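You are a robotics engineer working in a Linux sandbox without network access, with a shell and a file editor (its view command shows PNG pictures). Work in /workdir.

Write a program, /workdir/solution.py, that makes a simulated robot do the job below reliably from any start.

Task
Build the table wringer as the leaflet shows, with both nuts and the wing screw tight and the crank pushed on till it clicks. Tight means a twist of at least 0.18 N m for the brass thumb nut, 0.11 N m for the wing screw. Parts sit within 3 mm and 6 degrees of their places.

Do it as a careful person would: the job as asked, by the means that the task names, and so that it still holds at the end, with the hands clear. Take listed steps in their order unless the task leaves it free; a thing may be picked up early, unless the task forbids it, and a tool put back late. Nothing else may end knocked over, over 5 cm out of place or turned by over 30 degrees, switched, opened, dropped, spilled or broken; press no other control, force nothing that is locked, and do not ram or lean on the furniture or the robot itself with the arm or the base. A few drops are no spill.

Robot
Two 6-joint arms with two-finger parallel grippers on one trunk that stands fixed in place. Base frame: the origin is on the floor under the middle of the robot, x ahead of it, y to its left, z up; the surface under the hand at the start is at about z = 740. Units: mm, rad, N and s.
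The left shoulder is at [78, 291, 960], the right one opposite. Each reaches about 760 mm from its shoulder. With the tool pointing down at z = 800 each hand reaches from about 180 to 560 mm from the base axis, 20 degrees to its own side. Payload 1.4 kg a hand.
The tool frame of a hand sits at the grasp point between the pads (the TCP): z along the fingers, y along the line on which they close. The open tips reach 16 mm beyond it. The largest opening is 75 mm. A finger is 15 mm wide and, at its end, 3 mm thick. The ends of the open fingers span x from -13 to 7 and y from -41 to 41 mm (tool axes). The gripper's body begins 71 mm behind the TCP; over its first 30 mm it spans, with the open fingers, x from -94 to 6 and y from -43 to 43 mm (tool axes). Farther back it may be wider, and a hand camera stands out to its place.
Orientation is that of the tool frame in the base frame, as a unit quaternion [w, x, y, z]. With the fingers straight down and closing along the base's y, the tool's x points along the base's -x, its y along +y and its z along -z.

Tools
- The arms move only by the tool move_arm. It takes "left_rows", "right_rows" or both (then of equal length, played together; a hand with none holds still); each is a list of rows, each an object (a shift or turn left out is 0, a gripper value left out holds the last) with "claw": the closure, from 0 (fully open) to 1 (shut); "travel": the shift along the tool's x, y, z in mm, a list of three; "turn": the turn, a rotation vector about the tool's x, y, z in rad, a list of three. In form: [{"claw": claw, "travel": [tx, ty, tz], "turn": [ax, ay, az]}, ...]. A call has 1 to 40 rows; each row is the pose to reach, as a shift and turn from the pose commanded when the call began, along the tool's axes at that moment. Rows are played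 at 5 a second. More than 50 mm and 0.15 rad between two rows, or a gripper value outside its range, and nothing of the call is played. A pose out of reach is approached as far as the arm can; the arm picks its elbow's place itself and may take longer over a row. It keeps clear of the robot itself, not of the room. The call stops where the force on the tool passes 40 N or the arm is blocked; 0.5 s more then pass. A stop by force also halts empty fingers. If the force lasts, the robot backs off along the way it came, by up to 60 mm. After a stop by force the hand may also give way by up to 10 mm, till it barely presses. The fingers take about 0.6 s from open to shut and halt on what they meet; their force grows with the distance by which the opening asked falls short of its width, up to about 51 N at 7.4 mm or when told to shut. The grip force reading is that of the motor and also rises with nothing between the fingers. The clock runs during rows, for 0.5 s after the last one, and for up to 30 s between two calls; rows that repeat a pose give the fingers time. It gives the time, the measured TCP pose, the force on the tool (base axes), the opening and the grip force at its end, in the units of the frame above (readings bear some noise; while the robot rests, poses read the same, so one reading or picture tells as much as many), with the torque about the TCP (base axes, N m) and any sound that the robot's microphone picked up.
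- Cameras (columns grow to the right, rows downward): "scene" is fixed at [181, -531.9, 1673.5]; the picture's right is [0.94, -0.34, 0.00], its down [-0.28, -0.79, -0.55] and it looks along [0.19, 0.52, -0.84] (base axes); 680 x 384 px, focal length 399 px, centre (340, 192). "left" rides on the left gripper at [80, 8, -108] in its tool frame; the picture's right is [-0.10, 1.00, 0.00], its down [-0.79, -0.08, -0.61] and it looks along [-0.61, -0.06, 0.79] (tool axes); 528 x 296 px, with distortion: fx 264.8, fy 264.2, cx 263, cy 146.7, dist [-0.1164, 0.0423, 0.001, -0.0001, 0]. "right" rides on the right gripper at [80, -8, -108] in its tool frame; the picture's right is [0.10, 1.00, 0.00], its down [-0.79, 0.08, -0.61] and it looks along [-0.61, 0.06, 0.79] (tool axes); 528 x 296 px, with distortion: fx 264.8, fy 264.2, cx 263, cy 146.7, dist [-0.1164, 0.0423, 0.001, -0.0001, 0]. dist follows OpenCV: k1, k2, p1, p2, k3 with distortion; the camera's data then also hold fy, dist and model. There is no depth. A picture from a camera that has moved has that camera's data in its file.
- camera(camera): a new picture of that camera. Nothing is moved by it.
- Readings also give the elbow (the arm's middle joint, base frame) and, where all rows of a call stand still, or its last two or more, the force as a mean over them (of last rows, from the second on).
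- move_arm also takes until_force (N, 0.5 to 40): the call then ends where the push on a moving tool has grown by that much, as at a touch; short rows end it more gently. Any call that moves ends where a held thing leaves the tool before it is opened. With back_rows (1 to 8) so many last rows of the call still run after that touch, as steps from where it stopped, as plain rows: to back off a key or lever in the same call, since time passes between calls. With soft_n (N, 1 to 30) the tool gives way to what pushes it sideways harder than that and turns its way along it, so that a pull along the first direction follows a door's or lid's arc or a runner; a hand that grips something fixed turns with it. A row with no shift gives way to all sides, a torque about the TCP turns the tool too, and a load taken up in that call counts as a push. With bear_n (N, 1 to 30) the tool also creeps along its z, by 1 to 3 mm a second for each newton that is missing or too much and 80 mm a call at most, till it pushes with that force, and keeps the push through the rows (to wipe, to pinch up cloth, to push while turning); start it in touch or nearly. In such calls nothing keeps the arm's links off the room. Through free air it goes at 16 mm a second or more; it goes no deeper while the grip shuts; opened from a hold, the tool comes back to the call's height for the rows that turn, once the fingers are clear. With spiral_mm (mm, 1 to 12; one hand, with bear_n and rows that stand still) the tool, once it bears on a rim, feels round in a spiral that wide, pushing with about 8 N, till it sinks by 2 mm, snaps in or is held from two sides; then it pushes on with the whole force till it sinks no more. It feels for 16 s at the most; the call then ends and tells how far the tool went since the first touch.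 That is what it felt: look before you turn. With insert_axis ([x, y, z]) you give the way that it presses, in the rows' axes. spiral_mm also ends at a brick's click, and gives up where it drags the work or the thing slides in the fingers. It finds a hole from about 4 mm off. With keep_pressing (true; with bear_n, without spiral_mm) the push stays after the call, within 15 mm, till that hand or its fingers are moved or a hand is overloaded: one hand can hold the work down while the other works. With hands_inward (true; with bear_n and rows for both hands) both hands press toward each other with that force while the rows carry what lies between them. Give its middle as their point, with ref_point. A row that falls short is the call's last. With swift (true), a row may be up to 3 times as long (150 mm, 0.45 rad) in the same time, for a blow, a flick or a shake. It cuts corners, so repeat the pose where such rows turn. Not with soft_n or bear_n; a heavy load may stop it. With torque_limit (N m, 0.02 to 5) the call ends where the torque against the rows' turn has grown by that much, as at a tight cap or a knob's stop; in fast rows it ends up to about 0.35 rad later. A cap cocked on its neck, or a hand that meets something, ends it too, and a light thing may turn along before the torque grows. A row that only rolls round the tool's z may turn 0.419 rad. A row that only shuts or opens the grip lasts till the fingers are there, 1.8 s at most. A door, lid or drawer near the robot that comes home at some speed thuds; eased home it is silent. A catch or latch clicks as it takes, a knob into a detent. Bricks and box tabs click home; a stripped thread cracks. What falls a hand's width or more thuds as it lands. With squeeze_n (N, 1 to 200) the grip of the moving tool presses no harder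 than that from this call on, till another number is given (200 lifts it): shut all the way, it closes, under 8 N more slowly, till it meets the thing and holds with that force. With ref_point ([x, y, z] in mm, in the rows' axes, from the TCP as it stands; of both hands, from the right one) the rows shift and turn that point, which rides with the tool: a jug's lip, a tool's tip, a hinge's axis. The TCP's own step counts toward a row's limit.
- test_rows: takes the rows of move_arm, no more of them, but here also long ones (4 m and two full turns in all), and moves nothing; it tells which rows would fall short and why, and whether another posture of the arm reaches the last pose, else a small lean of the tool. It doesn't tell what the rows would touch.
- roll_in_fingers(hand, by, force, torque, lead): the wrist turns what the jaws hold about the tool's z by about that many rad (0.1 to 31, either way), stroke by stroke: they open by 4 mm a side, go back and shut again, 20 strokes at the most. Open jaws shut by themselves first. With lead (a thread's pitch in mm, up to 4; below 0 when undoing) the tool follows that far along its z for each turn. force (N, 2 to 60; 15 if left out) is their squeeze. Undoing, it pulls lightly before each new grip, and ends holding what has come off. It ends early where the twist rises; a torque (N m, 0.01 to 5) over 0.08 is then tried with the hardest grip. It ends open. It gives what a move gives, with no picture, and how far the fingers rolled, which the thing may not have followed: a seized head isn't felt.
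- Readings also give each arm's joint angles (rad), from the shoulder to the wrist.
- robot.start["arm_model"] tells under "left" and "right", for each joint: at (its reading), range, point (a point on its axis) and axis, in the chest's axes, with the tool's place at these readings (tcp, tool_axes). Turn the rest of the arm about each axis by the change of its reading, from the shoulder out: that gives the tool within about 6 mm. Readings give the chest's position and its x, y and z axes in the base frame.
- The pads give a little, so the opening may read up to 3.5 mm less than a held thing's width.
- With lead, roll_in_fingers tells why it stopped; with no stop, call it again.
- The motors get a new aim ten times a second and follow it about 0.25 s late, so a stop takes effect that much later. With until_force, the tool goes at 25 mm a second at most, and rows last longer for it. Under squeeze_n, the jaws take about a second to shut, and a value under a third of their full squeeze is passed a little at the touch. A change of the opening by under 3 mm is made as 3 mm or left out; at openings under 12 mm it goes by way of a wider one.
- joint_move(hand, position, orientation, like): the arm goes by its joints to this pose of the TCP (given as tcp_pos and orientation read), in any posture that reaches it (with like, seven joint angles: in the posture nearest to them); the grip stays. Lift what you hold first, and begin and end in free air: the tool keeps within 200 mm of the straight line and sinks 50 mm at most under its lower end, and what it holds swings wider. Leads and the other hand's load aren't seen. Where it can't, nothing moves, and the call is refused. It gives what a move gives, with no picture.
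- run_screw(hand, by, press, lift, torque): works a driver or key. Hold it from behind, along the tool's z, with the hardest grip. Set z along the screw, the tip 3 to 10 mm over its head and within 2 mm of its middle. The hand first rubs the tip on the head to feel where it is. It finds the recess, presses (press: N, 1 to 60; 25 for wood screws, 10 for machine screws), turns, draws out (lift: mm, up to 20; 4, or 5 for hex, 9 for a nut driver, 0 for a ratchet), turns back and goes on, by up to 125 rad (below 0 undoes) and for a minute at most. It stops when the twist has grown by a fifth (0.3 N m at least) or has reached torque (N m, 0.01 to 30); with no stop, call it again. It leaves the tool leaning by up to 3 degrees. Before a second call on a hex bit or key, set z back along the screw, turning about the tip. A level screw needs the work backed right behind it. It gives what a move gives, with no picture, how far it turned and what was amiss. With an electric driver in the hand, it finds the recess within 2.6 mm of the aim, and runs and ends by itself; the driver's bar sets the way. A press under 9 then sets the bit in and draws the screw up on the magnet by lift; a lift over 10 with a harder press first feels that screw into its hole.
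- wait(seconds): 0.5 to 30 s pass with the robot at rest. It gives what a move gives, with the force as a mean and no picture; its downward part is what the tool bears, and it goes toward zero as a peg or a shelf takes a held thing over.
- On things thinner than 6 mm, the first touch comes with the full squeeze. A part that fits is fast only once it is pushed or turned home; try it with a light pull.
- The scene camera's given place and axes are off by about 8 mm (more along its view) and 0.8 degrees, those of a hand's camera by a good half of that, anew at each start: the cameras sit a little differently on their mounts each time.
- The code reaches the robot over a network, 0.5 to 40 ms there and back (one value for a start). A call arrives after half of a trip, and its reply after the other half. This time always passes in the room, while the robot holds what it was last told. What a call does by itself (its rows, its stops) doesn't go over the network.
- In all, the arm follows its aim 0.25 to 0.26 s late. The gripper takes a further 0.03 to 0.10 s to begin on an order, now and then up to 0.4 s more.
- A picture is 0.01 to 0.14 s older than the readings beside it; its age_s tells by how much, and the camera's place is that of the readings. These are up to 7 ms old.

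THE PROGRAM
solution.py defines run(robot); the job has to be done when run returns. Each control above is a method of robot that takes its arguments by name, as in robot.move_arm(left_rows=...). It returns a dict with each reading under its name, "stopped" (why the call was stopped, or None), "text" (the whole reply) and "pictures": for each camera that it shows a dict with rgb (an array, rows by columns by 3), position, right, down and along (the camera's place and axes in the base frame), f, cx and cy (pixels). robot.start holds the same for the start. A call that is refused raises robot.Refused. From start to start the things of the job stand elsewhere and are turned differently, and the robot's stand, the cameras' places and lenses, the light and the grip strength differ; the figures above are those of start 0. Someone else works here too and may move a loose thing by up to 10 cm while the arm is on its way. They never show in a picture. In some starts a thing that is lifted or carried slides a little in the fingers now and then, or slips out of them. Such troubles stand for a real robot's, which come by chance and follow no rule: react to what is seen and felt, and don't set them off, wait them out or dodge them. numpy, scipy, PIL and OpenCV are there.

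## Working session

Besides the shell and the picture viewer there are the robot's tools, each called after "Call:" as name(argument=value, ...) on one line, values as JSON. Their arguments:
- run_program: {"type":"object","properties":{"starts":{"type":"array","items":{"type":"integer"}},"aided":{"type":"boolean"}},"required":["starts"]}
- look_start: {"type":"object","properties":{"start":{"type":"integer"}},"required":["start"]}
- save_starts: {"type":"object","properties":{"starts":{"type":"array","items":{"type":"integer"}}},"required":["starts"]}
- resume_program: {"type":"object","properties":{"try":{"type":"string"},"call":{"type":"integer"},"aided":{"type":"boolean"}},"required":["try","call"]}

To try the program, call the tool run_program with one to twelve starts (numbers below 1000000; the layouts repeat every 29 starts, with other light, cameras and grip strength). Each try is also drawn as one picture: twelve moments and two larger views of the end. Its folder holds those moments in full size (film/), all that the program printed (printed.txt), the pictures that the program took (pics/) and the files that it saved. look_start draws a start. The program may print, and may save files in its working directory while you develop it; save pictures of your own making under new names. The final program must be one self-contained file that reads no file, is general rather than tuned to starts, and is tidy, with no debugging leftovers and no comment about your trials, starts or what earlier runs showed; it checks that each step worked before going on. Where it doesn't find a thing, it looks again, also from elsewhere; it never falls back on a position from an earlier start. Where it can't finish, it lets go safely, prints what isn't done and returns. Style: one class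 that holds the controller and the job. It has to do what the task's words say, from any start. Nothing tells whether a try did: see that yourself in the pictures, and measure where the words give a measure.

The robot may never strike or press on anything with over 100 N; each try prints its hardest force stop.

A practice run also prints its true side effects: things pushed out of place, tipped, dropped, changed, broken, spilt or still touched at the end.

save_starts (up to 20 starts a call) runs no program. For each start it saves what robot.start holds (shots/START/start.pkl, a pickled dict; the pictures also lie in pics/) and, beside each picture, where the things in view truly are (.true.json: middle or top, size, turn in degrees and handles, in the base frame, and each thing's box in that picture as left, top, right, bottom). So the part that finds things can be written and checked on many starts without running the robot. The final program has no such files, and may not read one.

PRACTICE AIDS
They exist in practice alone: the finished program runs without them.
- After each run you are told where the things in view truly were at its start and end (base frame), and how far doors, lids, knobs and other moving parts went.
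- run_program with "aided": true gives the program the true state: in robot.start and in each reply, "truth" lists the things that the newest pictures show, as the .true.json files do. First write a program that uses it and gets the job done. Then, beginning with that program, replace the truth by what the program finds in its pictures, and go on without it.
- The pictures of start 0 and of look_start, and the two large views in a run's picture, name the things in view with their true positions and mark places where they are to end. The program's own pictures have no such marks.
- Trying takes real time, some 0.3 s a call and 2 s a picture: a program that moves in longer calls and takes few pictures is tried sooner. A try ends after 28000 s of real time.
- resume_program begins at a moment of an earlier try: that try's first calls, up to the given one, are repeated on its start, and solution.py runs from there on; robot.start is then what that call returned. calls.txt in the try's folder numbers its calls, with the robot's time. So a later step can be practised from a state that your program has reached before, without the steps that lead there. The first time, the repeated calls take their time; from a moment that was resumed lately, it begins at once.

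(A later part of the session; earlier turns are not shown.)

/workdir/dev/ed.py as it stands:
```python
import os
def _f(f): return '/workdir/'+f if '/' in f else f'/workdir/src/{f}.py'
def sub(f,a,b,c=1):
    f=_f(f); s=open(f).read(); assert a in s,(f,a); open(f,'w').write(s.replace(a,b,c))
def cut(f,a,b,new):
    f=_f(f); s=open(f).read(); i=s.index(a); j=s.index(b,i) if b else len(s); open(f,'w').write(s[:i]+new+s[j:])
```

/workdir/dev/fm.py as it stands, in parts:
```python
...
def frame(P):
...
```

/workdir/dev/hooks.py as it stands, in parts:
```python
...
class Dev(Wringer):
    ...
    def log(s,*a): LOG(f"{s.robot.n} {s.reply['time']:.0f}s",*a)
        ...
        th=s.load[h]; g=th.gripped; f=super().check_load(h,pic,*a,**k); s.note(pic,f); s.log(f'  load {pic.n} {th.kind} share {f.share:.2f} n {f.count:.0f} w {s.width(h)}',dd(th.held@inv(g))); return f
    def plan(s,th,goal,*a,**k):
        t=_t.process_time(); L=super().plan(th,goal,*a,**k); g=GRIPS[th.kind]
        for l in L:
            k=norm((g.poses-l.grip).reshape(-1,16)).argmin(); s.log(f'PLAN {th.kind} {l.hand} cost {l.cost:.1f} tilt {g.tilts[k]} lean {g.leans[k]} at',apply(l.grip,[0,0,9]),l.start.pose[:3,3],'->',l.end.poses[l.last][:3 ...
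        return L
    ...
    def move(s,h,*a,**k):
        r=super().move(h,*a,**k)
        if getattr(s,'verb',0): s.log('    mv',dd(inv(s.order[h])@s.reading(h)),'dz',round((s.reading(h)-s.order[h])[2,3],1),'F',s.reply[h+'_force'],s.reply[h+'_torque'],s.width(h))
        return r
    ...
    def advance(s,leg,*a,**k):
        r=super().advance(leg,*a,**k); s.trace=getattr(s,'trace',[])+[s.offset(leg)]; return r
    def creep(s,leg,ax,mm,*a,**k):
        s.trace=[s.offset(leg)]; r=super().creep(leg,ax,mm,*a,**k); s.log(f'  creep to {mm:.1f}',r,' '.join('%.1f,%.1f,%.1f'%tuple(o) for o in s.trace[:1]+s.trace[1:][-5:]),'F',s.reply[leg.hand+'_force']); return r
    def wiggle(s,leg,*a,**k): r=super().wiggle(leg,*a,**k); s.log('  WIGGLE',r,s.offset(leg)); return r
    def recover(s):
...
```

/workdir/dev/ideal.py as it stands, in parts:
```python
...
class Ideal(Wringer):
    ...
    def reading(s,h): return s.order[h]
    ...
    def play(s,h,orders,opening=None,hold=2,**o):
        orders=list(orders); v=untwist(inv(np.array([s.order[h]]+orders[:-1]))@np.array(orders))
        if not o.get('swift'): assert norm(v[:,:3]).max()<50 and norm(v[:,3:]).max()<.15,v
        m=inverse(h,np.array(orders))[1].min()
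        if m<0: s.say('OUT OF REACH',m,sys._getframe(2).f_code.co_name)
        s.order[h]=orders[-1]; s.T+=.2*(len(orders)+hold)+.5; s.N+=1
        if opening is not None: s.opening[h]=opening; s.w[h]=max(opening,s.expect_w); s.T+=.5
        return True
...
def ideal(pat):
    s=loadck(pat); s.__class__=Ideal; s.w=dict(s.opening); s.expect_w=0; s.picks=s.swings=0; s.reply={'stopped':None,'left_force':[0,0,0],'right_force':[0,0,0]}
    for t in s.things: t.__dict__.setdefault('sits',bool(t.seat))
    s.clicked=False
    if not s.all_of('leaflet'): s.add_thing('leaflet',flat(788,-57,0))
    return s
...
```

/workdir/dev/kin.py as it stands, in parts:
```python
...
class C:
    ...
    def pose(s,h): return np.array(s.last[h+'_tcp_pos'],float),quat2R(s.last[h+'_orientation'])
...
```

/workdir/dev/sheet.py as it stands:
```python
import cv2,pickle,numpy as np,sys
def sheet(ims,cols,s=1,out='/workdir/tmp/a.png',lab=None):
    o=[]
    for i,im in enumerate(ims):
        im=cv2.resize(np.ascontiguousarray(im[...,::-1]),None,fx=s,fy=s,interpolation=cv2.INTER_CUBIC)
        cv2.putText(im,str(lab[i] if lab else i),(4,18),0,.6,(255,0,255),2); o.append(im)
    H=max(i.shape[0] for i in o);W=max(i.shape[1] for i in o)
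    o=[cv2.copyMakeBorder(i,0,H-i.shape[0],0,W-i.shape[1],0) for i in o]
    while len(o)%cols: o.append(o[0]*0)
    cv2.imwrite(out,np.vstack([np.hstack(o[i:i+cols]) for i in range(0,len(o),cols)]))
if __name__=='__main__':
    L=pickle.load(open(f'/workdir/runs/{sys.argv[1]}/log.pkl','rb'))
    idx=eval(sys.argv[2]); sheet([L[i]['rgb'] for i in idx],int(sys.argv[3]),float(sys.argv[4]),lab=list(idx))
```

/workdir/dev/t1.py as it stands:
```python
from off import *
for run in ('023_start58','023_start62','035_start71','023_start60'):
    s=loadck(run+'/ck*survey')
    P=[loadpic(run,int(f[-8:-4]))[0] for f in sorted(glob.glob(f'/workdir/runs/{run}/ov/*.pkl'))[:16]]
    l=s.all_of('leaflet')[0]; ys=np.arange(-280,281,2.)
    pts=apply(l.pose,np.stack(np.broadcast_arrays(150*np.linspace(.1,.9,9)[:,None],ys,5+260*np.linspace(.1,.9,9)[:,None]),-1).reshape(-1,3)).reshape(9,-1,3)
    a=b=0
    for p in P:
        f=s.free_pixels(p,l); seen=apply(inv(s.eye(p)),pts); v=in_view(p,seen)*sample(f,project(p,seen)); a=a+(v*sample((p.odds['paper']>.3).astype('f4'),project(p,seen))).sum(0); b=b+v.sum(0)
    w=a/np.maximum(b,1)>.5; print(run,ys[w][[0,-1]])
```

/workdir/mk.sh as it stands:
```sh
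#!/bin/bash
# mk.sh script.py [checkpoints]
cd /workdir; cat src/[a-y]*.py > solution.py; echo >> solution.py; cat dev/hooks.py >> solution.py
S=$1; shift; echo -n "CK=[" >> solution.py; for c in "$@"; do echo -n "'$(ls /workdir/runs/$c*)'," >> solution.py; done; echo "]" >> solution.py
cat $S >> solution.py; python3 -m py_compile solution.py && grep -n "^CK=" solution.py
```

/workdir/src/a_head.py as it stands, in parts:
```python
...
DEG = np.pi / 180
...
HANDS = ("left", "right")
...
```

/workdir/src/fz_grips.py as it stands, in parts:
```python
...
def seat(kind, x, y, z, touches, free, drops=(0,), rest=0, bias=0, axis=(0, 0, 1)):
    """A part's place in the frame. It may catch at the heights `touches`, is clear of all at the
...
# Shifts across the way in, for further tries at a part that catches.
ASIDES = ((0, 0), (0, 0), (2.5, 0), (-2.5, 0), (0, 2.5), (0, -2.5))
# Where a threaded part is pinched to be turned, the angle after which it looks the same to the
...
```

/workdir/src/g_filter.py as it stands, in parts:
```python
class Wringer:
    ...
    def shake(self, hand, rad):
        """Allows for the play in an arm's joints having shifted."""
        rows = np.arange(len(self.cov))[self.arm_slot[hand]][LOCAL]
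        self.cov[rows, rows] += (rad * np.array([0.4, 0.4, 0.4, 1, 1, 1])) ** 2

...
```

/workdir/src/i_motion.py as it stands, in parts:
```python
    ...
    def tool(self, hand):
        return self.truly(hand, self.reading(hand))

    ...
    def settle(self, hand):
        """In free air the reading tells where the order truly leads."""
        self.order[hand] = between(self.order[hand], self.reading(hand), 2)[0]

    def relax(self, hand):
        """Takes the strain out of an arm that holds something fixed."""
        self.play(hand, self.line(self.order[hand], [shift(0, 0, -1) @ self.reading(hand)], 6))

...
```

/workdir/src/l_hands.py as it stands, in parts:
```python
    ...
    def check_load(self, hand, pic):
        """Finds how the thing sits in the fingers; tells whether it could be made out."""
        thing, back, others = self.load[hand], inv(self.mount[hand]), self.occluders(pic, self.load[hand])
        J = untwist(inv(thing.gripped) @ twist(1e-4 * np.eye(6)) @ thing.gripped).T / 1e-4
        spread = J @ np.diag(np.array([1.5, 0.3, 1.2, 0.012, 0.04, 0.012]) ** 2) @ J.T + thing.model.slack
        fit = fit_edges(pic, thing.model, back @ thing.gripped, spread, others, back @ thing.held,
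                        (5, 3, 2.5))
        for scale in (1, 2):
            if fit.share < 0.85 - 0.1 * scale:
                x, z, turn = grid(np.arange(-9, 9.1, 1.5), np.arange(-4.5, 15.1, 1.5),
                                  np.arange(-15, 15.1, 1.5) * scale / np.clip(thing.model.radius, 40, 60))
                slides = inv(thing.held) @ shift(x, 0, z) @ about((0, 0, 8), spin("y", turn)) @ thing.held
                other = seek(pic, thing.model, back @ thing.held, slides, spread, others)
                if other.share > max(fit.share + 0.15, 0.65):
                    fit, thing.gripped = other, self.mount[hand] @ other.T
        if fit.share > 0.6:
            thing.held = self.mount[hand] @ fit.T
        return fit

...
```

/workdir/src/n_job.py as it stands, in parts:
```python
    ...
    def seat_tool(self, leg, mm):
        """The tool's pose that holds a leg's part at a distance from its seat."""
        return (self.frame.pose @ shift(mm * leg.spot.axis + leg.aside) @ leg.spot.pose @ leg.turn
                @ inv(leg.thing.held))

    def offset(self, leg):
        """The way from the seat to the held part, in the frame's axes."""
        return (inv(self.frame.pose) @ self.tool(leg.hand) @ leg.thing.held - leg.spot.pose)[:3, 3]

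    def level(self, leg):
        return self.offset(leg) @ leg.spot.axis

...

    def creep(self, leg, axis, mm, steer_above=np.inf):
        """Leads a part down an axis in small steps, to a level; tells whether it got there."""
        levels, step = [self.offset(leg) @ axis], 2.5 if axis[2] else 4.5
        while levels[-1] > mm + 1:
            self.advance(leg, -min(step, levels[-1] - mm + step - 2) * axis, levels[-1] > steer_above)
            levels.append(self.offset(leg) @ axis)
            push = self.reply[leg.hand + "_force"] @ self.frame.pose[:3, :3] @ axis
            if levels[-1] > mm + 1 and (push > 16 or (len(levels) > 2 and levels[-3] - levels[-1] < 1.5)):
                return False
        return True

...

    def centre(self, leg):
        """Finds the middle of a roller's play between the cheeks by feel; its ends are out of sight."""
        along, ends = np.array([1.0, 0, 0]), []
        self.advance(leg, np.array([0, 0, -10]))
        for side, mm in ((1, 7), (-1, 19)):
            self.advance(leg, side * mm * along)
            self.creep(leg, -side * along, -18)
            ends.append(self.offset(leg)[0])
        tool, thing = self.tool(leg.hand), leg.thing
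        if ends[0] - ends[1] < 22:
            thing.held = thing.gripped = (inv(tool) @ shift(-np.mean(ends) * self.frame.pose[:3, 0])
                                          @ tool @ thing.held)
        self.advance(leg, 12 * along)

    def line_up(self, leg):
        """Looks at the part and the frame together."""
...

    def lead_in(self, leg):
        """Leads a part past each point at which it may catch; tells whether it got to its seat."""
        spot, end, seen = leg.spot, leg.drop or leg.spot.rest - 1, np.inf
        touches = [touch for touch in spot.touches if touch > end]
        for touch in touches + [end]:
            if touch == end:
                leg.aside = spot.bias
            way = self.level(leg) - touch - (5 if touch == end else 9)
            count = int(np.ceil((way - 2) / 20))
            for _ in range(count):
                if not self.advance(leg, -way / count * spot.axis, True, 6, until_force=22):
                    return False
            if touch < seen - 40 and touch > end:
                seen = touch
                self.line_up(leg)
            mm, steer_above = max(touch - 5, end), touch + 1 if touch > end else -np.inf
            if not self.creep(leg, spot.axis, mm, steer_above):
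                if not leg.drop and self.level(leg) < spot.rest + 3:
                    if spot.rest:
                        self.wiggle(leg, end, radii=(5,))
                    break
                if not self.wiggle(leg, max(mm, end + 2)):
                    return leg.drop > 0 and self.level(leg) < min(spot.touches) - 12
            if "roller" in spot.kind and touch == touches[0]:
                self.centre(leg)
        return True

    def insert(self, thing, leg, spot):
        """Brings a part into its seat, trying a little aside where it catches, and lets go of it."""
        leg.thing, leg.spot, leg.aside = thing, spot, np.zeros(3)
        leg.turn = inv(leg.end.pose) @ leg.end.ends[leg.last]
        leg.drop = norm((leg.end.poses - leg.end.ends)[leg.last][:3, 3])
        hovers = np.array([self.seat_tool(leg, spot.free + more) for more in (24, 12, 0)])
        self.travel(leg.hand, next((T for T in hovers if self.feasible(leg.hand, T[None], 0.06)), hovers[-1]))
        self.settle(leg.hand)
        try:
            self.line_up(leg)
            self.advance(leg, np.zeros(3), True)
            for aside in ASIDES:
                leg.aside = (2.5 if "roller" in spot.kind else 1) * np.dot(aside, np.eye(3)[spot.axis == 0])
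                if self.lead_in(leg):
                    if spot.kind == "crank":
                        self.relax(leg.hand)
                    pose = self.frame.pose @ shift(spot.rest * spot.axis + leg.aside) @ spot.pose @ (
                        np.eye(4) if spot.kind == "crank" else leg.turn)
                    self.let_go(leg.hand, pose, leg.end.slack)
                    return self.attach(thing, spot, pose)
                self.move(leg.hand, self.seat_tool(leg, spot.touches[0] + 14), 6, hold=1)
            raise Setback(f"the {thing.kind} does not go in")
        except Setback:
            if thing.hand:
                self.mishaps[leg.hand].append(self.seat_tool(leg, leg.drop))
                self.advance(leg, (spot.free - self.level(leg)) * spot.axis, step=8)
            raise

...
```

```bash
cd /workdir && for r in 036_start74 036_start77 036_start80; do echo == $r; grep -e INSTALL -e creep -e WIGGLE -e SETBACK -e CRASH runs/$r/log.txt | sed -e 's/  */ /g' | cut -c1-170 | tail -42; done
```

```text
== 036_start74
541 853s creep to 39.5 True 3.7,1.5,51.3 -1.9,-0.8,50.5 -0.6,-0.3,40.9 -0.4,-0.2,38.9 F [10.0, 16.5, -0.2]
549 861s creep to -1.0 False -1.5,-1.1,8.6 -1.9,-0.6,6.5 -2.4,0.5,5.2 -2.1,-0.4,4.2 -1.9,-0.9,3.3 -1.8,-0.8,3.1 F [5.9, 11.8, 3.3]
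552 873s WIGGLE False [ 0.3 -0.4 5.5]
560 882s creep to 39.5 True 4.8,1.2,52.5 1.5,-0.2,51.1 -0.6,-0.4,48.8 -0.3,-0.2,42.9 -0.2,-0.3,40.7 -0.0,-0.3,38.9 F [9.5, 16.7, -0.3]
566 888s creep to -1.0 False -1.2,0.1,7.8 -1.6,-0.4,6.4 -1.7,0.3,5.3 -1.7,-0.6,4.6 -1.9,-0.2,4.0 F [4.9, 11.2, 1.0]
569 900s WIGGLE False [0.5 0.1 6.5]
573 905s creep to 39.5 False 3.1,-1.4,53.6 -0.6,-0.8,54.8 -1.0,0.6,52.7 F [-1.0, -2.6, -2.2]
576 916s WIGGLE False [-3. 2.7 55.6]
580 919s creep to 39.5 False 2.9,2.4,49.0 2.6,2.9,48.5 -0.7,1.2,50.5 F [-7.6, -14.4, -7.8]
583 931s WIGGLE False [-4.4 0.3 55.3]
587 934s creep to 39.5 False 2.5,4.2,51.6 0.4,-1.0,55.1 0.2,-1.6,52.1 F [-6.5, -14.4, -9.1]
590 946s WIGGLE False [ 0.5 -4. 56.3]
592 948s SETBACK the beam does not go in
599 959s INSTALL beam [ 0. 0. 173.]
617 981s creep to 39.5 True -1.0,1.0,48.7 -0.6,-0.2,45.9 -0.9,0.5,42.7 -0.9,0.5,40.4 F [8.7, 16.8, 0.1]
622 987s creep to -1.0 False -1.3,-1.3,6.1 -1.7,-0.7,5.0 -1.2,0.3,4.4 -0.6,-0.9,4.1 F [7.6, 12.3, 2.0]
625 999s WIGGLE False [-0.3 0.7 9.1]
632 1006s creep to 39.5 True 0.9,-0.1,52.8 0.4,0.6,50.1 0.7,-0.1,48.8 -0.6,0.3,44.2 -0.7,0.4,38.3 F [7.0, 13.2, 0.3]
639 1014s creep to -1.0 False -2.0,-1.0,7.3 -1.9,-0.4,6.1 -2.0,-0.6,5.2 -1.9,-1.0,4.0 -1.8,-1.3,3.1 -1.9,-1.2,3.0 F [5.7, 12.1, 3.1]
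642 1016s INSTALL collar [100. -16.5 189. ]
665 1055s creep to 23.5 True 0.3,-1.9,38.2 -0.2,0.1,33.4 -0.1,-0.1,30.7 0.1,-0.3,28.3 -0.3,-0.4,25.6 -0.5,-0.9,23.8 F [1.4, -2.4, 1.9]
669 1059s creep to -1.0 False -0.4,-0.1,4.6 0.2,0.7,1.6 -0.4,-0.1,0.7 -0.4,-0.3,0.3 F [1.4, -2.5, 15.6]
672 1063s INSTALL collar [-100. 16.5 189. ]
710 1124s creep to 23.5 False 0.4,-0.2,36.6 -0.1,0.5,35.5 0.8,0.3,30.5 0.9,-0.3,27.5 0.9,-0.1,26.7 0.7,-0.3,26.3 F [7.7, -0.1, 6.5]
713 1136s WIGGLE False [-1. 2.7 28.5]
724 1146s creep to 23.5 False 2.3,-0.0,38.7 -0.6,-0.3,31.7 -0.1,0.0,28.1 0.1,-0.2,26.5 0.1,-0.3,26.0 0.2,-0.1,25.1 F [4.8, -0.4, 11.2]
727 1157s WIGGLE False [-5.5 3.1 26.2]
732 1162s creep to 23.5 False 4.7,-3.2,35.1 3.8,-1.2,35.2 2.5,0.4,33.7 F [0.0, 0.2, 2.6]
735 1173s WIGGLE False [ 0.9 4.1 35.9]
744 1181s creep to 23.5 True 1.4,-0.1,41.3 -1.6,-0.3,35.6 -3.9,-0.0,34.3 -3.5,0.5,31.0 -1.4,-0.4,25.6 -1.4,-0.5,23.1 F [10.4, 0.5, 3.1]
748 1185s creep to -1.0 False -0.7,-0.1,4.7 -0.3,-0.2,1.4 -0.4,0.3,1.0 -0.4,0.1,0.7 F [6.9, 0.1, 7.8]
751 1189s INSTALL nut [100. -16.5 201. ]
771 1219s creep to 11.5 True 0.2,0.4,20.3 0.1,-0.2,17.6 0.1,0.2,14.6 0.5,0.3,12.1 F [-0.4, -0.6, -2.7]
774 1222s creep to 8.0 True 0.5,0.3,12.1 -0.3,-0.0,11.1 0.3,0.1,9.2 0.4,0.0,8.9 F [2.6, 9.4, 5.0]
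866 1413s INSTALL nut [-100. 16.5 201. ]
889 1441s creep to 11.5 False 0.5,-0.3,25.8 0.1,0.3,19.0 0.4,-0.6,15.3 0.1,-0.3,13.8 0.2,-0.2,13.4 0.5,0.2,12.6 F [5.6, 4.0, 7.4]
890 1444s creep to 11.5 True -1.0,-0.6,10.5 F [-10.5, -0.9, -4.5]
890 1444s WIGGLE True [-1. -0.6 10.5]
892 1446s creep to 8.0 True -1.0,-0.6,10.5 -0.8,-0.6,10.2 -0.6,-1.2,6.9 F [-1.1, 2.3, 3.4]
998 1666s INSTALL screw [ 0. 0. 162.]
1021 1700s creep to 26.1 True -0.1,0.5,43.1 0.6,-0.1,35.9 -0.3,0.1,33.1 -0.3,0.2,30.9 -0.4,-0.3,28.4 -0.3,-0.3,25.7 F [-0.2, -0.2, 3.0]
1025 1704s creep to 11.0 False 0.5,0.4,15.9 -0.4,0.5,13.7 -0.1,0.8,12.8 -0.1,1.1,12.7 F [-0.3, 1.8, 4.8]
== 036_start77
275 451s creep to 96.0 True 0.2,-1.4,111.0 0.0,-0.5,106.5 -0.6,0.1,103.0 0.4,0.4,100.6 0.4,-0.5,98.2 -0.3,0.2,95.9 F [0.5, -0.3, 0.1]
279 456s creep to -18.0 False 6.6,-0.4,84.3 7.4,-0.0,84.2 8.0,-0.3,83.9 F [1.4, -7.3, -1.4]
284 462s creep to -18.0 False -3.7,0.3,84.2 -7.2,-0.4,84.5 -8.0,-0.3,85.3 -8.7,-0.2,85.0 -9.3,-0.0,84.7 F [-2.9, 10.5, -2.4]
295 474s creep to 16.0 True -0.1,0.1,31.8 -0.3,-0.2,26.3 0.8,-0.1,24.2 -0.4,0.1,21.5 0.1,0.1,19.2 -0.1,0.1,16.2 F [-1.5, 0.6, 0.4]
300 479s creep to -1.0 True -0.8,-0.1,3.9 0.2,-0.1,2.0 0.2,-0.5,1.1 0.0,-0.5,0.3 0.1,-0.5,-0.0 F [-7.6, 4.8, 17.9]
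303 481s INSTALL top roller [ 0. 0. 122.]
328 518s creep to 52.0 True -0.1,-0.2,67.1 -0.4,-0.9,61.7 0.0,0.7,58.6 0.1,-0.1,57.4 0.1,-0.6,54.5 0.3,-0.5,52.6 F [-1.2, -0.5, -0.6]
332 523s creep to -18.0 False 5.2,-0.8,41.1 5.6,-0.3,40.9 6.2,-0.1,41.0 F [1.4, -8.7, -2.1]
337 529s creep to -18.0 False -1.8,-0.4,40.0 -6.2,0.1,40.1 -9.7,-0.4,40.4 -10.6,-0.4,40.3 -11.0,-0.2,40.3 F [-5.2, 10.4, -3.3]
344 537s creep to -1.0 True 0.2,-0.5,6.6 0.3,0.0,4.2 0.2,0.1,1.9 -1.1,-0.2,0.1 -0.5,-0.4,-0.3 F [-0.5, -1.2, 8.5]
347 540s INSTALL block [100. 0. 122.]
372 577s creep to 46.0 True -0.2,0.1,62.7 -0.5,-0.1,54.6 0.4,-0.4,53.0 0.2,0.0,50.0 -0.2,-0.1,47.3 0.6,0.2,45.4 F [-0.4, -0.3, 2.6]
377 582s creep to 38.0 True 0.6,0.2,45.4 -0.1,-0.4,43.8 0.6,-0.5,41.2 0.2,-0.3,40.2 -0.1,-0.2,39.2 0.6,-0.1,38.6 F [-7.7, 3.0, 15.4]
386 591s creep to 46.0 True 2.0,-0.7,57.7 -0.3,2.1,53.8 -0.2,0.6,52.1 0.1,0.1,49.1 -0.4,-0.6,47.4 0.2,-0.4,44.8 F [-0.3, 0.1, 3.1]
389 593s creep to 38.0 True 0.2,-0.4,44.8 -0.2,0.4,42.8 -0.5,0.8,39.5 -1.0,1.6,36.6 F [-0.8, 1.5, 1.8]
391 596s creep to 18.0 True 0.7,2.5,22.2 0.7,2.6,18.8 F [-3.0, 0.7, 3.4]
396 604s INSTALL block [-100. 0. 122.]
423 643s creep to 46.0 True 0.7,-0.2,61.5 0.4,-0.0,56.7 -0.5,-0.0,53.2 0.5,-0.2,51.5 -0.1,-0.2,49.3 0.1,-0.2,46.8 F [-0.3, 0.5, 2.4]
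426 646s creep to 38.0 True 0.1,-0.2,46.8 0.6,-0.5,44.3 -0.4,-0.2,40.9 -0.3,0.3,38.3 F [0.4, 0.5, 2.1]
429 649s creep to 18.0 True -0.7,-0.8,24.1 -0.3,0.1,21.7 -0.6,-0.1,18.8 F [0.7, 0.3, 2.8]
432 651s INSTALL spring [ 0. 0. 142.]
453 679s creep to 26.0 True -0.8,0.9,33.3 0.3,1.4,33.2 0.9,-0.5,31.7 0.1,-0.3,28.2 0.5,0.1,25.5 F [5.6, 6.3, 1.8]
460 685s creep to 1.0 True -0.3,-0.8,13.9 -0.5,-0.4,9.4 -0.3,0.2,7.3 0.2,-0.1,5.6 0.9,0.1,3.8 1.3,-0.2,1.5 F [5.0, 5.3, 2.7]
462 687s creep to -1.0 True 1.3,-0.2,1.5 2.3,-0.2,0.3 1.4,-0.6,-0.4 F [6.2, 5.8, 4.7]
465 691s INSTALL beam [ 0. 0. 173.]
546 826s creep to 39.5 True -1.3,0.3,54.6 -0.3,0.0,50.1 0.8,-0.2,47.3 0.3,0.1,43.1 0.6,0.3,40.5 F [6.5, 5.8, -1.0]
552 833s creep to -1.0 False 0.8,-0.9,6.0 1.8,-0.5,4.5 2.0,-0.8,2.0 1.8,-0.5,1.6 1.7,-0.8,1.3 F [6.0, 6.0, 3.9]
555 836s INSTALL collar [100. -16.5 189. ]
577 876s creep to 23.5 True -1.5,1.5,34.7 -0.3,0.2,34.0 -0.2,-0.1,31.0 -0.0,0.1,26.9 0.4,0.0,24.6 0.4,0.0,23.3 F [10.2, -4.3, 2.3]
582 882s creep to -1.0 False 0.8,-0.0,3.8 0.6,0.0,2.0 -0.6,0.1,1.0 0.4,0.0,0.4 0.1,-0.0,0.0 F [7.0, -2.5, 9.5]
585 885s INSTALL collar [-100. 16.5 189. ]
605 913s creep to 23.5 True -0.2,0.1,38.1 0.2,0.4,34.9 0.1,-0.3,32.7 -0.2,0.3,28.7 0.0,-0.1,27.0 0.0,0.3,24.0 F [5.5, 6.7, 3.1]
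610 918s creep to -1.0 False -0.7,0.3,4.4 -0.2,0.2,3.1 -0.7,0.1,0.8 -0.8,-0.1,0.3 -0.3,0.6,0.1 F [0.7, 0.1, 8.4]
613 921s INSTALL nut [100. -16.5 201. ]
649 981s creep to 11.5 True 0.1,-0.3,22.1 -0.2,-0.4,19.5 -0.1,0.9,16.8 -0.1,1.0,14.3 0.1,0.7,12.1 F [8.1, -1.9, 1.8]
651 983s creep to 8.0 True 0.1,0.7,12.1 0.5,0.4,10.4 0.3,0.6,8.7 F [5.9, -1.8, 2.9]
743 1163s INSTALL nut [-100. 16.5 201. ]
765 1195s creep to 11.5 True -0.7,1.1,24.8 -0.7,-0.3,20.1 0.1,-0.5,18.6 -0.0,0.1,14.7 -0.3,0.2,12.6 -0.3,-0.1,11.2 F [2.4, 1.9, 1.6]
766 1196s creep to 8.0 True -0.3,-0.1,11.2 -0.6,0.6,8.5 F [5.0, 4.5, 6.1]
864 1392s INSTALL screw [ 0. 0. 162.]
886 1429s creep to 26.1 True -3.3,0.1,35.6 -1.3,-1.6,34.0 0.4,-0.2,34.1 0.1,-0.4,31.0 -0.0,-0.6,28.1 0.4,-0.7,24.8 F [2.5, 8.0, 1.5]
890 1433s creep to 11.0 False 0.8,-0.0,14.1 1.0,-0.5,12.7 0.9,-0.4,12.4 0.4,-1.1,12.3 F [4.1, 11.9, 1.6]
== 036_start80
511 819s creep to -1.0 True 0.2,0.1,1.9 0.4,0.0,0.4 0.7,0.2,-0.1 F [-3.1, 1.6, 4.5]
514 822s INSTALL beam [ 0. 0. 173.]
535 854s creep to 39.5 True 1.7,0.1,49.8 0.1,-0.6,48.4 -0.5,-0.4,44.5 -0.2,0.1,42.1 -0.3,-0.6,38.5 F [9.7, 9.6, 0.4]
542 861s creep to -1.0 False -1.4,0.0,5.6 -1.9,0.4,4.3 -2.0,0.2,3.1 -1.8,0.6,1.7 -1.9,-0.0,1.2 -1.7,1.1,1.5 F [6.2, 7.5, 7.7]
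545 865s INSTALL collar [100. -16.5 189. ]
566 890s creep to 23.5 True -1.6,0.3,40.7 1.1,-0.8,32.3 0.6,-0.3,29.8 -0.0,-0.6,27.9 -0.5,-0.4,25.8 -0.6,0.1,23.3 F [3.8, 5.0, 2.7]
570 895s creep to -1.0 False -0.9,-0.6,3.8 0.6,-0.0,1.7 0.5,0.3,0.9 0.4,-0.2,0.4 F [2.7, 3.2, 12.5]
573 898s INSTALL collar [-100. 16.5 189. ]
589 923s creep to 23.5 False 5.0,-0.7,36.6 2.1,-0.5,39.2 0.4,0.9,35.4 F [-7.6, -9.6, -3.8]
592 934s WIGGLE False [-3.8 1.9 40.8]
602 943s creep to 23.5 False 2.3,0.2,37.9 -0.9,-0.1,31.5 -0.3,-0.2,27.9 -2.7,0.5,26.4 -3.0,0.5,26.1 -4.1,1.7,25.7 F [4.1, 6.9, 6.6]
605 954s WIGGLE False [-3.1 -1.1 26.2]
611 959s creep to 23.5 False -0.5,-0.5,39.8 3.4,-0.9,35.4 4.2,-0.9,32.2 3.8,-0.1,32.5 2.9,-0.4,32.4 F [-5.3, -7.0, -2.5]
614 971s WIGGLE False [-0.8 3. 36.4]
618 974s creep to 23.5 False 2.5,1.8,37.1 -1.1,0.3,41.3 -1.1,-0.7,38.9 F [-5.7, -7.8, -1.7]
621 986s WIGGLE False [-2.1 -0.8 42. ]
626 990s creep to 23.5 False 3.7,2.6,30.5 0.4,2.5,32.6 0.9,2.6,30.6 F [1.2, 3.4, 2.6]
629 1001s WIGGLE False [-3.9 2. 35. ]
633 1004s creep to 23.5 False 0.1,5.4,37.1 3.0,-0.9,34.5 0.1,-1.9,36.9 F [-5.6, -11.3, -4.7]
636 1016s WIGGLE False [-3.1 -5.6 41.6]
638 1018s SETBACK the collar does not go in
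645 1029s INSTALL collar [-100. 16.5 189. ]
667 1055s creep to 23.5 True 1.2,-0.5,42.3 -0.9,-0.1,37.3 0.1,0.3,31.6 -0.5,0.1,30.1 0.4,0.4,25.7 0.9,0.4,22.3 F [5.8, 7.6, 2.5]
672 1060s creep to -1.0 False 1.4,0.6,3.8 0.7,0.1,2.7 0.6,0.0,1.2 0.5,-0.4,0.6 0.6,0.2,0.2 F [0.4, 0.6, 9.1]
675 1063s INSTALL nut [100. -16.5 201. ]
696 1088s creep to 11.5 True 2.7,-0.6,25.1 -1.6,0.5,22.1 -0.3,0.1,18.6 -1.1,0.5,17.6 0.1,-0.0,12.8 0.5,0.1,11.0 F [5.8, 6.5, 2.0]
698 1090s creep to 8.0 True 0.5,0.1,11.0 1.0,0.1,9.4 0.8,-0.8,8.9 F [4.4, 5.0, 7.8]
798 1283s INSTALL nut [-100. 16.5 201. ]
821 1317s creep to 11.5 True -1.0,-0.1,25.7 0.1,-0.0,18.6 0.1,0.4,16.3 -0.0,0.4,14.2 -0.7,-0.3,12.7 -0.3,-0.2,10.3 F [0.3, 0.6, 2.4]
822 1318s creep to 8.0 True -0.3,-0.2,10.3 -0.4,-0.4,7.7 F [1.1, 1.8, 4.9]
925 1520s INSTALL screw [ 0. 0. 162.]
959 1578s creep to 26.1 True 2.8,2.4,38.2 0.5,-0.1,36.7 0.3,-0.5,33.8 0.4,0.1,31.4 -0.7,0.1,29.1 -0.3,0.6,25.9 F [0.3, 1.1, 2.6]
962 1581s creep to 11.0 False -0.1,0.3,16.5 -0.6,-0.1,15.0 -0.5,3.2,15.2 F [-0.1, 3.7, 3.8]
965 1592s WIGGLE False [ 0.1 2.1 18. ]
974 1601s creep to 26.1 True 3.5,-0.5,39.7 -0.5,0.1,38.0 -0.8,-0.9,36.2 -0.2,0.2,32.7 -0.2,0.7,29.9 0.1,0.6,26.8 F [-0.1, 3.2, 1.7]
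977 1604s creep to 11.0 False -0.4,0.2,16.3 -0.7,0.7,16.2 -0.6,1.5,16.0 F [-3.0, 7.0, 8.3]
978 1608s creep to 13.0 True -2.6,-1.3,12.9 F [-3.1, -8.7, -2.5]
978 1608s WIGGLE True [-2.6 -1.3 12.9]
996 1651s SETBACK the screw does not sit in its place
996 1651s INSTALL screw [ 0. 0. 162.]
1048 1749s creep to 26.1 True 0.4,-0.2,41.3 0.7,0.6,33.4 0.3,0.4,32.9 -1.1,1.1,30.4 -1.3,1.6,27.4 -1.0,0.8,25.4 F [-0.3, 0.2, 3.1]
1053 1754s creep to 11.0 False -0.8,0.4,16.2 -1.1,0.4,13.8 -1.9,0.5,12.1 -2.1,1.1,12.1 -2.1,1.5,12.1 F [4.2, 8.4, 3.7]
```

```bash
cd /workdir && for r in 036_start74 036_start77 036_start80; do echo == $r; tail -12 runs/$r/log.txt | sed -e 's/  */ /g' | cut -c1-170; cat runs/$r/printed.txt | tail -3; done; cat dev/ideal.py dev/allideal.sh; cat tmp/t1.py
```

```text
== 036_start74
 File "solution.py", line 2579, in install
 self.insert(thing, leg, spot)
 ~~~~~~~~~~~^^^^^^^^^^^^^^^^^^
 File "solution.py", line 2404, in insert
 if self.lead_in(leg):
 ~~~~~~~~~~~~^^^^^
 File "solution.py", line 2383, in lead_in
 self.wiggle(leg, end, radii=(5,))
 ~~~~~~~~~~~^^^^^^^^^^^^^^^^^^^^^^
TypeError: Dev.wiggle() got an unexpected keyword argument 'radii'

1025 1704s CK crash cpu 176
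    ~~~~~~~~~~~^^^^^^^^^^^^^^^^^^^^^^
TypeError: Dev.wiggle() got an unexpected keyword argument 'radii'

== 036_start77
 File "solution.py", line 2579, in install
 self.insert(thing, leg, spot)
 ~~~~~~~~~~~^^^^^^^^^^^^^^^^^^
 File "solution.py", line 2404, in insert
 if self.lead_in(leg):
 ~~~~~~~~~~~~^^^^^
 File "solution.py", line 2383, in lead_in
 self.wiggle(leg, end, radii=(5,))
 ~~~~~~~~~~~^^^^^^^^^^^^^^^^^^^^^^
TypeError: Dev.wiggle() got an unexpected keyword argument 'radii'

890 1433s CK crash cpu 138
    ~~~~~~~~~~~^^^^^^^^^^^^^^^^^^^^^^
TypeError: Dev.wiggle() got an unexpected keyword argument 'radii'

== 036_start80
 File "solution.py", line 2579, in install
 self.insert(thing, leg, spot)
 ~~~~~~~~~~~^^^^^^^^^^^^^^^^^^
 File "solution.py", line 2404, in insert
 if self.lead_in(leg):
 ~~~~~~~~~~~~^^^^^
 File "solution.py", line 2383, in lead_in
 self.wiggle(leg, end, radii=(5,))
 ~~~~~~~~~~~^^^^^^^^^^^^^^^^^^^^^^
TypeError: Dev.wiggle() got an unexpected keyword argument 'radii'

1053 1754s CK crash cpu 157
    ~~~~~~~~~~~^^^^^^^^^^^^^^^^^^^^^^
TypeError: Dev.wiggle() got an unexpected keyword argument 'radii'

"""the job's planning on an ideal robot"""
from off import *
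RG=np.random.default_rng(int(__import__("os").environ.get("SEED",0)))
class Ideal(Wringer):
    T=0;N=0;V=True
    def say(s,*a):
        if s.V: print(f'{s.T:.0f}s cpu{time.process_time():.0f}',*a,flush=True)
    def reading(s,h): return s.order[h]
    def width(s,h): return s.w[h]
    def play(s,h,orders,opening=None,hold=2,**o):
        orders=list(orders); v=untwist(inv(np.array([s.order[h]]+orders[:-1]))@np.array(orders))
        if not o.get('swift'): assert norm(v[:,:3]).max()<50 and norm(v[:,3:]).max()<.15,v
        m=inverse(h,np.array(orders))[1].min()
        if m<0: s.say('OUT OF REACH',m,sys._getframe(2).f_code.co_name)
        s.order[h]=orders[-1]; s.T+=.2*(len(orders)+hold)+.5; s.N+=1
        if opening is not None: s.opening[h]=opening; s.w[h]=max(opening,s.expect_w); s.T+=.5
        return True
    def look(s,h): return Record(hand=h)
    def locate(s,*a,**k): return Record(good=True,share=1,count=99)
    def check_load(s,*a,**k): return Record(good=True,share=1,count=99)
    def pick(s,th,leg):
        s.expect_w=GRIPS[th.kind].width; s.picks+=1; return super().pick(th,leg)
    def swing(s,e,a,h,g,w):
        s.expect_w=w; s.say('swing',e,round(a/DEG),h,w); s.swings+=1; super().swing(e,a,h,g,w); s.frame.pose=s.frame.pose@flat(*RG.normal(size=3)*(6,6,.035),0); s.say('  frame',s.frame.pose[:2,3].round(),round(yaw_of(s.frame.pose)/DEG))
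    def plan(s,th,goal):
        try: L=super().plan(th,goal)
        except Setback:
            a=s.rate(th,s.resting(th,th.pose)); b=s.rate(th,s.resting(th,th.pose),False)
            near=sorted((round(float(norm((o.pose-th.pose)[:2,3]))),o.kind) for o in s.things if o is not th)[:2]
            print('  FAIL',th.kind,'at',th.pose[:3,3].round(),round(yaw_of(th.pose)/DEG),'start',a.rated.min(1),'reach only',b.rated.min(1),'goal',goal.rated.min(1),near,'frame',s.frame.pose[:2,3].round(),round(yaw_of(s.frame.pose)/DEG)); raise
        g=GRIPS[th.kind]; o=''
        for l in L:
            k=norm((g.poses-l.grip).reshape(-1,16)).argmin(); o+=f' [{l.hand} {l.cost:.1f} t{g.tilts[k]} l{g.leans[k]} -> {l.end.poses[l.last][:3,3].round()}]'
        s.say('plan',th.kind,th.pose[:2,3].round(),o); return L
    def walks(s,*b):
        t=time.time(); W=super().walks(*b); s.say('walks',len(W),f'{time.time()-t:.1f}s',*[(round(w.cost,1),[(int(e),round(a/DEG)) for e,a in w.swings],[t.kind for t in w.in_way],w.pose[:2,3].round(),round(yaw_of(w.pose)/DEG)) for w in W[:1]]); return W
def ideal(pat):
    s=loadck(pat); s.__class__=Ideal; s.w=dict(s.opening); s.expect_w=0; s.picks=s.swings=0; s.reply={'stopped':None,'left_force':[0,0,0],'right_force':[0,0,0]}
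    for t in s.things: t.__dict__.setdefault('sits',bool(t.seat))
    s.clicked=False
    if not s.all_of('leaflet'): s.add_thing('leaflet',flat(788,-57,0))
    return s
def click_home(s,c,sp):
    if s.pushing(c,sp) is None: raise Setback('no push')
Ideal.click_home=click_home
def gauge(s,pic,th,h): return h[0]*th.seat.axis
Ideal.gauge=gauge
def collect(s,pics):
    for t in s.things: t.lost=False
Ideal.collect=collect
def tug(s,th):
    s.expect_w=20; p=th.pose; s.picks+=1
    try: Wringer.tug(s,th)
    except Setback: print('  FAIL tug',th.kind,p[:2,3].round(),round(yaw_of(p)/DEG),'frame',s.frame.pose[:2,3].round(),round(yaw_of(s.frame.pose)/DEG)); raise
    print('  tug',th.kind,p[:2,3].round(),th.pose[:2,3].round(),flush=True)
Ideal.tug=tug
def tighten(s,th,sp):
    w=s.turning(th,sp); s.say('  turning',w and (w.hand,round(w.arc/DEG),round(w.merit))); th.pose=s.frame.pose@sp.pose
Ideal.tighten=tighten
def whole(pat,V=True):
    s=ideal(pat); s.V=V; s.place_frame(); s.say('placed',s.picks,s.swings); p=s.picks
    for sp in [sp for st in STEPS for sp in st]: s.install(sp)
    s.V=True; s.say(pat[:11],'done picks',p,s.picks,'swings',s.swings,'calls',s.N,s.frame.pose[:2,3].round(),round(yaw_of(s.frame.pose)/DEG))
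if __name__=='__main__':
    for p in sys.argv[2:]:
        try: whole(p,int(sys.argv[1]))
        except Setback as e: print(p,'SETBACK',e,flush=True)
#!/bin/bash
cd /workdir/dev; export OMP_NUM_THREADS=1
printf '%s\n' "$@" | xargs -P2 -I{} sh -c 'python3 ideal.py 0 {} 2>&1 | cut -c1-230 | tail -5 > ../tmp/ideal_$(echo {} | tr / _).txt'
for p in "$@"; do cat ../tmp/ideal_$(echo $p | tr / _).txt; done
exec(open('/workdir/dev/off.py').read())
import re
old=SHAPES['screw']
def mk(r=3.8,e=23.3,hub=57.5,lo=44,hi=59.2,h=7.8):
    return solid([box(-24.5,24.5,-r+.05,r-.05,lo+r,hi-r,'black'),rod((0,lo+r),'x',-e,e,r,'black'),rod((0,hi-r),'x',-e,e,r,'black'), rod((0, 0), "z", 40, hub, h, "black"),
                  rod((0, 0), "z", 2, 40, 3.85, "steel"), rod((0, 0), "z", 0, 2, 2.3, "steel", 3.85)],1.5, rocking=5 * DEG)
def mo(t,c=0,lo=44,hi=59.2,hub=57.5):
    wing = [(s * x, z) for s in SIGNS for x, z in ((22.3, lo), (24.5, lo+2.2), (24.5, hi-2.2), (22.3, hi))[::s]]
    w=prism(wing, "y", -t, t, "black") if not c else prism([(s*y,z) for s in SIGNS for y,z in ((t-c,lo),(t,lo+c),(t,hi-c),(t-c,hi))[::s]],'x',-24.3,24.3,'black')
    return solid([w, rod((0, 0), "z", 40, hub, 7.8, "black"),rod((0, 0), "z", 2, 40, 3.85, "steel"), rod((0, 0), "z", 0, 2, 2.3, "steel", 3.85)],1.5, rocking=5 * DEG)
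M=[old,mk(5,lo=43.5,hi=59.7),mk(4.6,lo=43.5,hi=59.7),mk(5.4,lo=43.5,hi=59.7),mk(5,lo=43,hi=60),mk(5,lo=43,hi=59),mk(5,lo=44,hi=60.5),mo(4.2),mo(4.6),mo(4.8,1.5,43.5,59.7)]
R={'load':[],'meas':[]}; ims=[]
for run in ['036_start74','036_start77','036_start80','028_start58','030_start58']:
    L=open(f'/workdir/runs/{run}/log.txt').read()
    for what in R:
      for n in sorted({int(m) for m in re.findall(what+r' (\d+) screw share (?:0.[5-9]|1)',L)}):
        if run[-2:]=='80' and 949<n<990: continue
        try: p,st=loadpic(run,n)
        except: continue
        th=[t for t in st['things'] if t.kind=='screw']
        F=[]
        if not th: continue
        th=th[0]; eye=true_tool(p.hand,p.q,st['errors'][p.hand])@st['mount'][p.hand]
        T=inv(st['mount'][p.hand])@th.held if what=='load' else inv(eye)@th.pose
        if norm(T[:3,3])>260: continue
        F=[fit_edges(p,m,T,np.diag([2,2,2,.003,.003,.003]),(),None,(5,3,2.5)) for m in M]
        R[what]+=[[f.share for f in F]]*(F[0].share>.5)
        if len(ims)<10 and n%3==0: ims.append(crop(p,M[1],F[1].T,300))
for k in R: R[k]=np.array(R[k]); print(k,len(R[k]),R[k].mean(0),R[k].min(0))
ims=[cv2.copyMakeBorder(i,0,300-i.shape[0],0,300-i.shape[1],0) for i in ims]; ims+=[0*ims[0]]*(10-len(ims))
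cv2.imwrite('/workdir/tmp/a.png',np.vstack([np.hstack(ims[:5]),np.hstack(ims[5:])])[...,::-1])
```

```bash
cd /workdir && export OMP_NUM_THREADS=1 && cat > tmp/e1.py <<'EOF'
from ed import *
cut('n_job','    def creep(self','    def centre(self','''    def creep(self, leg, axis, mm, steer_above=np.inf, free_above=np.inf):
        """Leads a part down an axis in small steps, to a level; tells whether it got there."""
        levels, step = [self.offset(leg) @ axis], 2.5 if axis[2] else 4.5
        while levels[-1] > mm + 1:
            self.advance(leg, -min(step, levels[-1] - mm + step - 2) * axis, levels[-1] > steer_above)
            levels.append(self.offset(leg) @ axis)
            push = self.reply[leg.hand + "_force"] @ self.frame.pose[:3, :3] @ axis
            patience = 6 if levels[-1] > free_above else 3
            stuck = len(levels) >= patience and levels[-patience] - levels[-1] < 1.5
            if levels[-1] > mm + 1 and (push > 16 or stuck):
                return False
        return True

    def feel(self, leg, mm):
        """Feels round with a part that has caught; tells whether it then got down to a level."""
        hand, axis = leg.hand, leg.spot.axis
        self.relax(hand)
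        way = -axis @ self.frame.pose[:3, :3].T @ self.tool(hand)[:3, :3]
        if self.play(hand, [self.order[hand]], hold=0, bear_n=7, spiral_mm=5, insert_axis=way.tolist()):
            self.order[hand] = self.reading(hand)
            self.advance(leg, -6 * axis, step=1.5, until_force=3)
            self.order[hand] = self.reading(hand)
        self.shake(hand, 0.4 * DEG)
        return self.level(leg) < mm + 1

''')
sub('n_job','''        self.advance(leg, np.array([0, 0, -10]))
''','''        self.advance(leg, (leg.spot.touches[0] - 15 - self.level(leg)) * leg.spot.axis)
''')
cut('n_job','    def lead_in(self','    def insert(self','''    def lead_in(self, leg):
        """Leads a part past each point at which it may catch; tells whether it got to its seat."""
        spot, end, seen = leg.spot, leg.drop or leg.spot.rest - 1, np.inf
        touches = [touch for touch in spot.touches if touch > end]
        for touch in touches + [end]:
            last, mm = touch == end, max(touch - 6, end)
            if last:
                leg.aside = spot.bias
            way = self.level(leg) - touch - (5 if last else 9)
            count = int(np.ceil((way - 2) / 20))
            clear = all(self.advance(leg, -way / count * spot.axis, True, 6, until_force=22)
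                        for _ in range(count))
            if clear and touch < seen - 40 and not last:
                seen = touch
                self.line_up(leg)
            limits = (-np.inf, np.inf) if last else (touch + 1, touch + 2)
            if not (clear and self.creep(leg, spot.axis, mm, *limits)):
                if leg.drop and self.level(leg) < min(spot.touches) - 12:
                    break
                if not leg.drop and self.level(leg) < spot.rest + 4.5:
                    break
                if not self.feel(leg, max(mm, end + 4)):
                    return False
            if "roller" in spot.kind and touch == touches[0]:
                self.centre(leg)
        if self.level(leg) < leg.drop - 5 and leg.drop:
            self.advance(leg, (leg.drop - self.level(leg)) * spot.axis, True)
        return True

''')
sub('n_job','''                self.move(leg.hand, self.seat_tool(leg, spot.touches[0] + 14), 6, hold=1)
''','''                self.advance(leg, (spot.touches[0] + 14 - self.level(leg)) * spot.axis, step=6)
                self.settle(leg.hand)
                self.advance(leg, (spot.touches[0] + 12 - self.level(leg)) * spot.axis, True)
''')
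sub('fz_grips','ASIDES = ((0, 0), (0, 0), (2.5, 0), (-2.5, 0), (0, 2.5), (0, -2.5))','ASIDES = ((0, 0), (0, 0), (2.5, 0), (-2.5, 0))')
sub('l_hands','max(fit.share + 0.15, 0.65)','max(fit.share + 0.15, 0.74)')
sub('dev/hooks.py',"    def wiggle(s,leg,*a,**k): r=super().wiggle(leg,*a,**k); s.log('  WIGGLE',r,s.offset(leg)); return r","    def feel(s,leg,*a,**k): o=s.offset(leg); r=super().feel(leg,*a,**k); s.log('  FEEL',r,o,s.offset(leg),s.reply[leg.hand+'_force']); return r")
sub('dev/ideal.py','''    def plan(s,th,goal):
        try: L=super().plan(th,goal)''','''    def plan(s,th,goal,*a,**k):
        try: L=super().plan(th,goal,*a,**k)''')
sub('dev/ideal.py',"    for t in s.things: t.__dict__.setdefault('sits',bool(t.seat))\n    s.clicked=False","    for t in s.things: t.__dict__.setdefault('sits',bool(t.seat)); t.unsure=False\n    s.clicked=False; s.mishaps={h:[] for h in HANDS}")
sub('tmp/t1.py','*(F[0].share>.5)','*int(F[0].share>.5)')
EOF
PYTHONPATH=dev python3 tmp/e1.py && ./mk.sh dev/s10.py && cd dev && timeout 500 python3 ../tmp/t1.py
```

```text
2844:CK=[]
load 12 [0.75 0.75 0.69 0.71 0.74 0.72 0.71 0.69 0.91 0.7 ] [0.58 0.67 0.55 0.63 0.59 0.55 0.5  0.58 0.82 0.46]
meas 7 [0.82 0.64 0.63 0.65 0.67 0.62 0.64 0.8  0.7  0.68] [0.65 0.37 0.4  0.36 0.41 0.43 0.39 0.65 0.34 0.37]
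```

```bash
cd /workdir && export OMP_NUM_THREADS=1 && grep -n "def crop" -A14 dev/off.py; grep -n "screw" runs/03[0-4]_start58/log.txt runs/028_start58/log.txt | grep -e meas -e load -e GAUGE | sed -e 's/  */ /g' | cut -c1-150 | head -50
```

```text
30:def crop(pic,M,T,size=330,others=()):
31-    u=project(pic,apply(T,M.corners)); a=np.clip(u.min(0)-8,0,[510,280]); b=np.clip(u.max(0)+8,a+10,[528,296]); im=draw(pic,[(M,T),*others],4,(*a,*b)); s=size/max(im.shape[:2]); return cv2.resize(im,None,fx=s,fy=s,interpolation=cv2.INTER_AREA)
32-exec(open('/workdir/dev/hooks.py').read().split('class Dev')[0].replace('precision=1','precision=2'))
33-def loadck(pat):
34-    s=Wringer.__new__(Wringer); s.__dict__.update(_U(open(glob.glob('/workdir/runs/'+pat+'*')[0],'rb')).load()); s.__dict__.setdefault('mishaps',{h:[] for h in HANDS}); return s
35-def loadpic(run,n):
36-    d=_U(open(f'/workdir/runs/{run}/ov/{n:04d}.pkl','rb')).load(); p=Record(**d['pic']); p.rgb=p.rgb.astype('f4'); p.odds=None; return p,d['state']
37-def allpics(run): return [loadpic(run,int(f[-8:-4]))[0] for f in sorted(glob.glob(f'/workdir/runs/{run}/ov/*.pkl'))]
```

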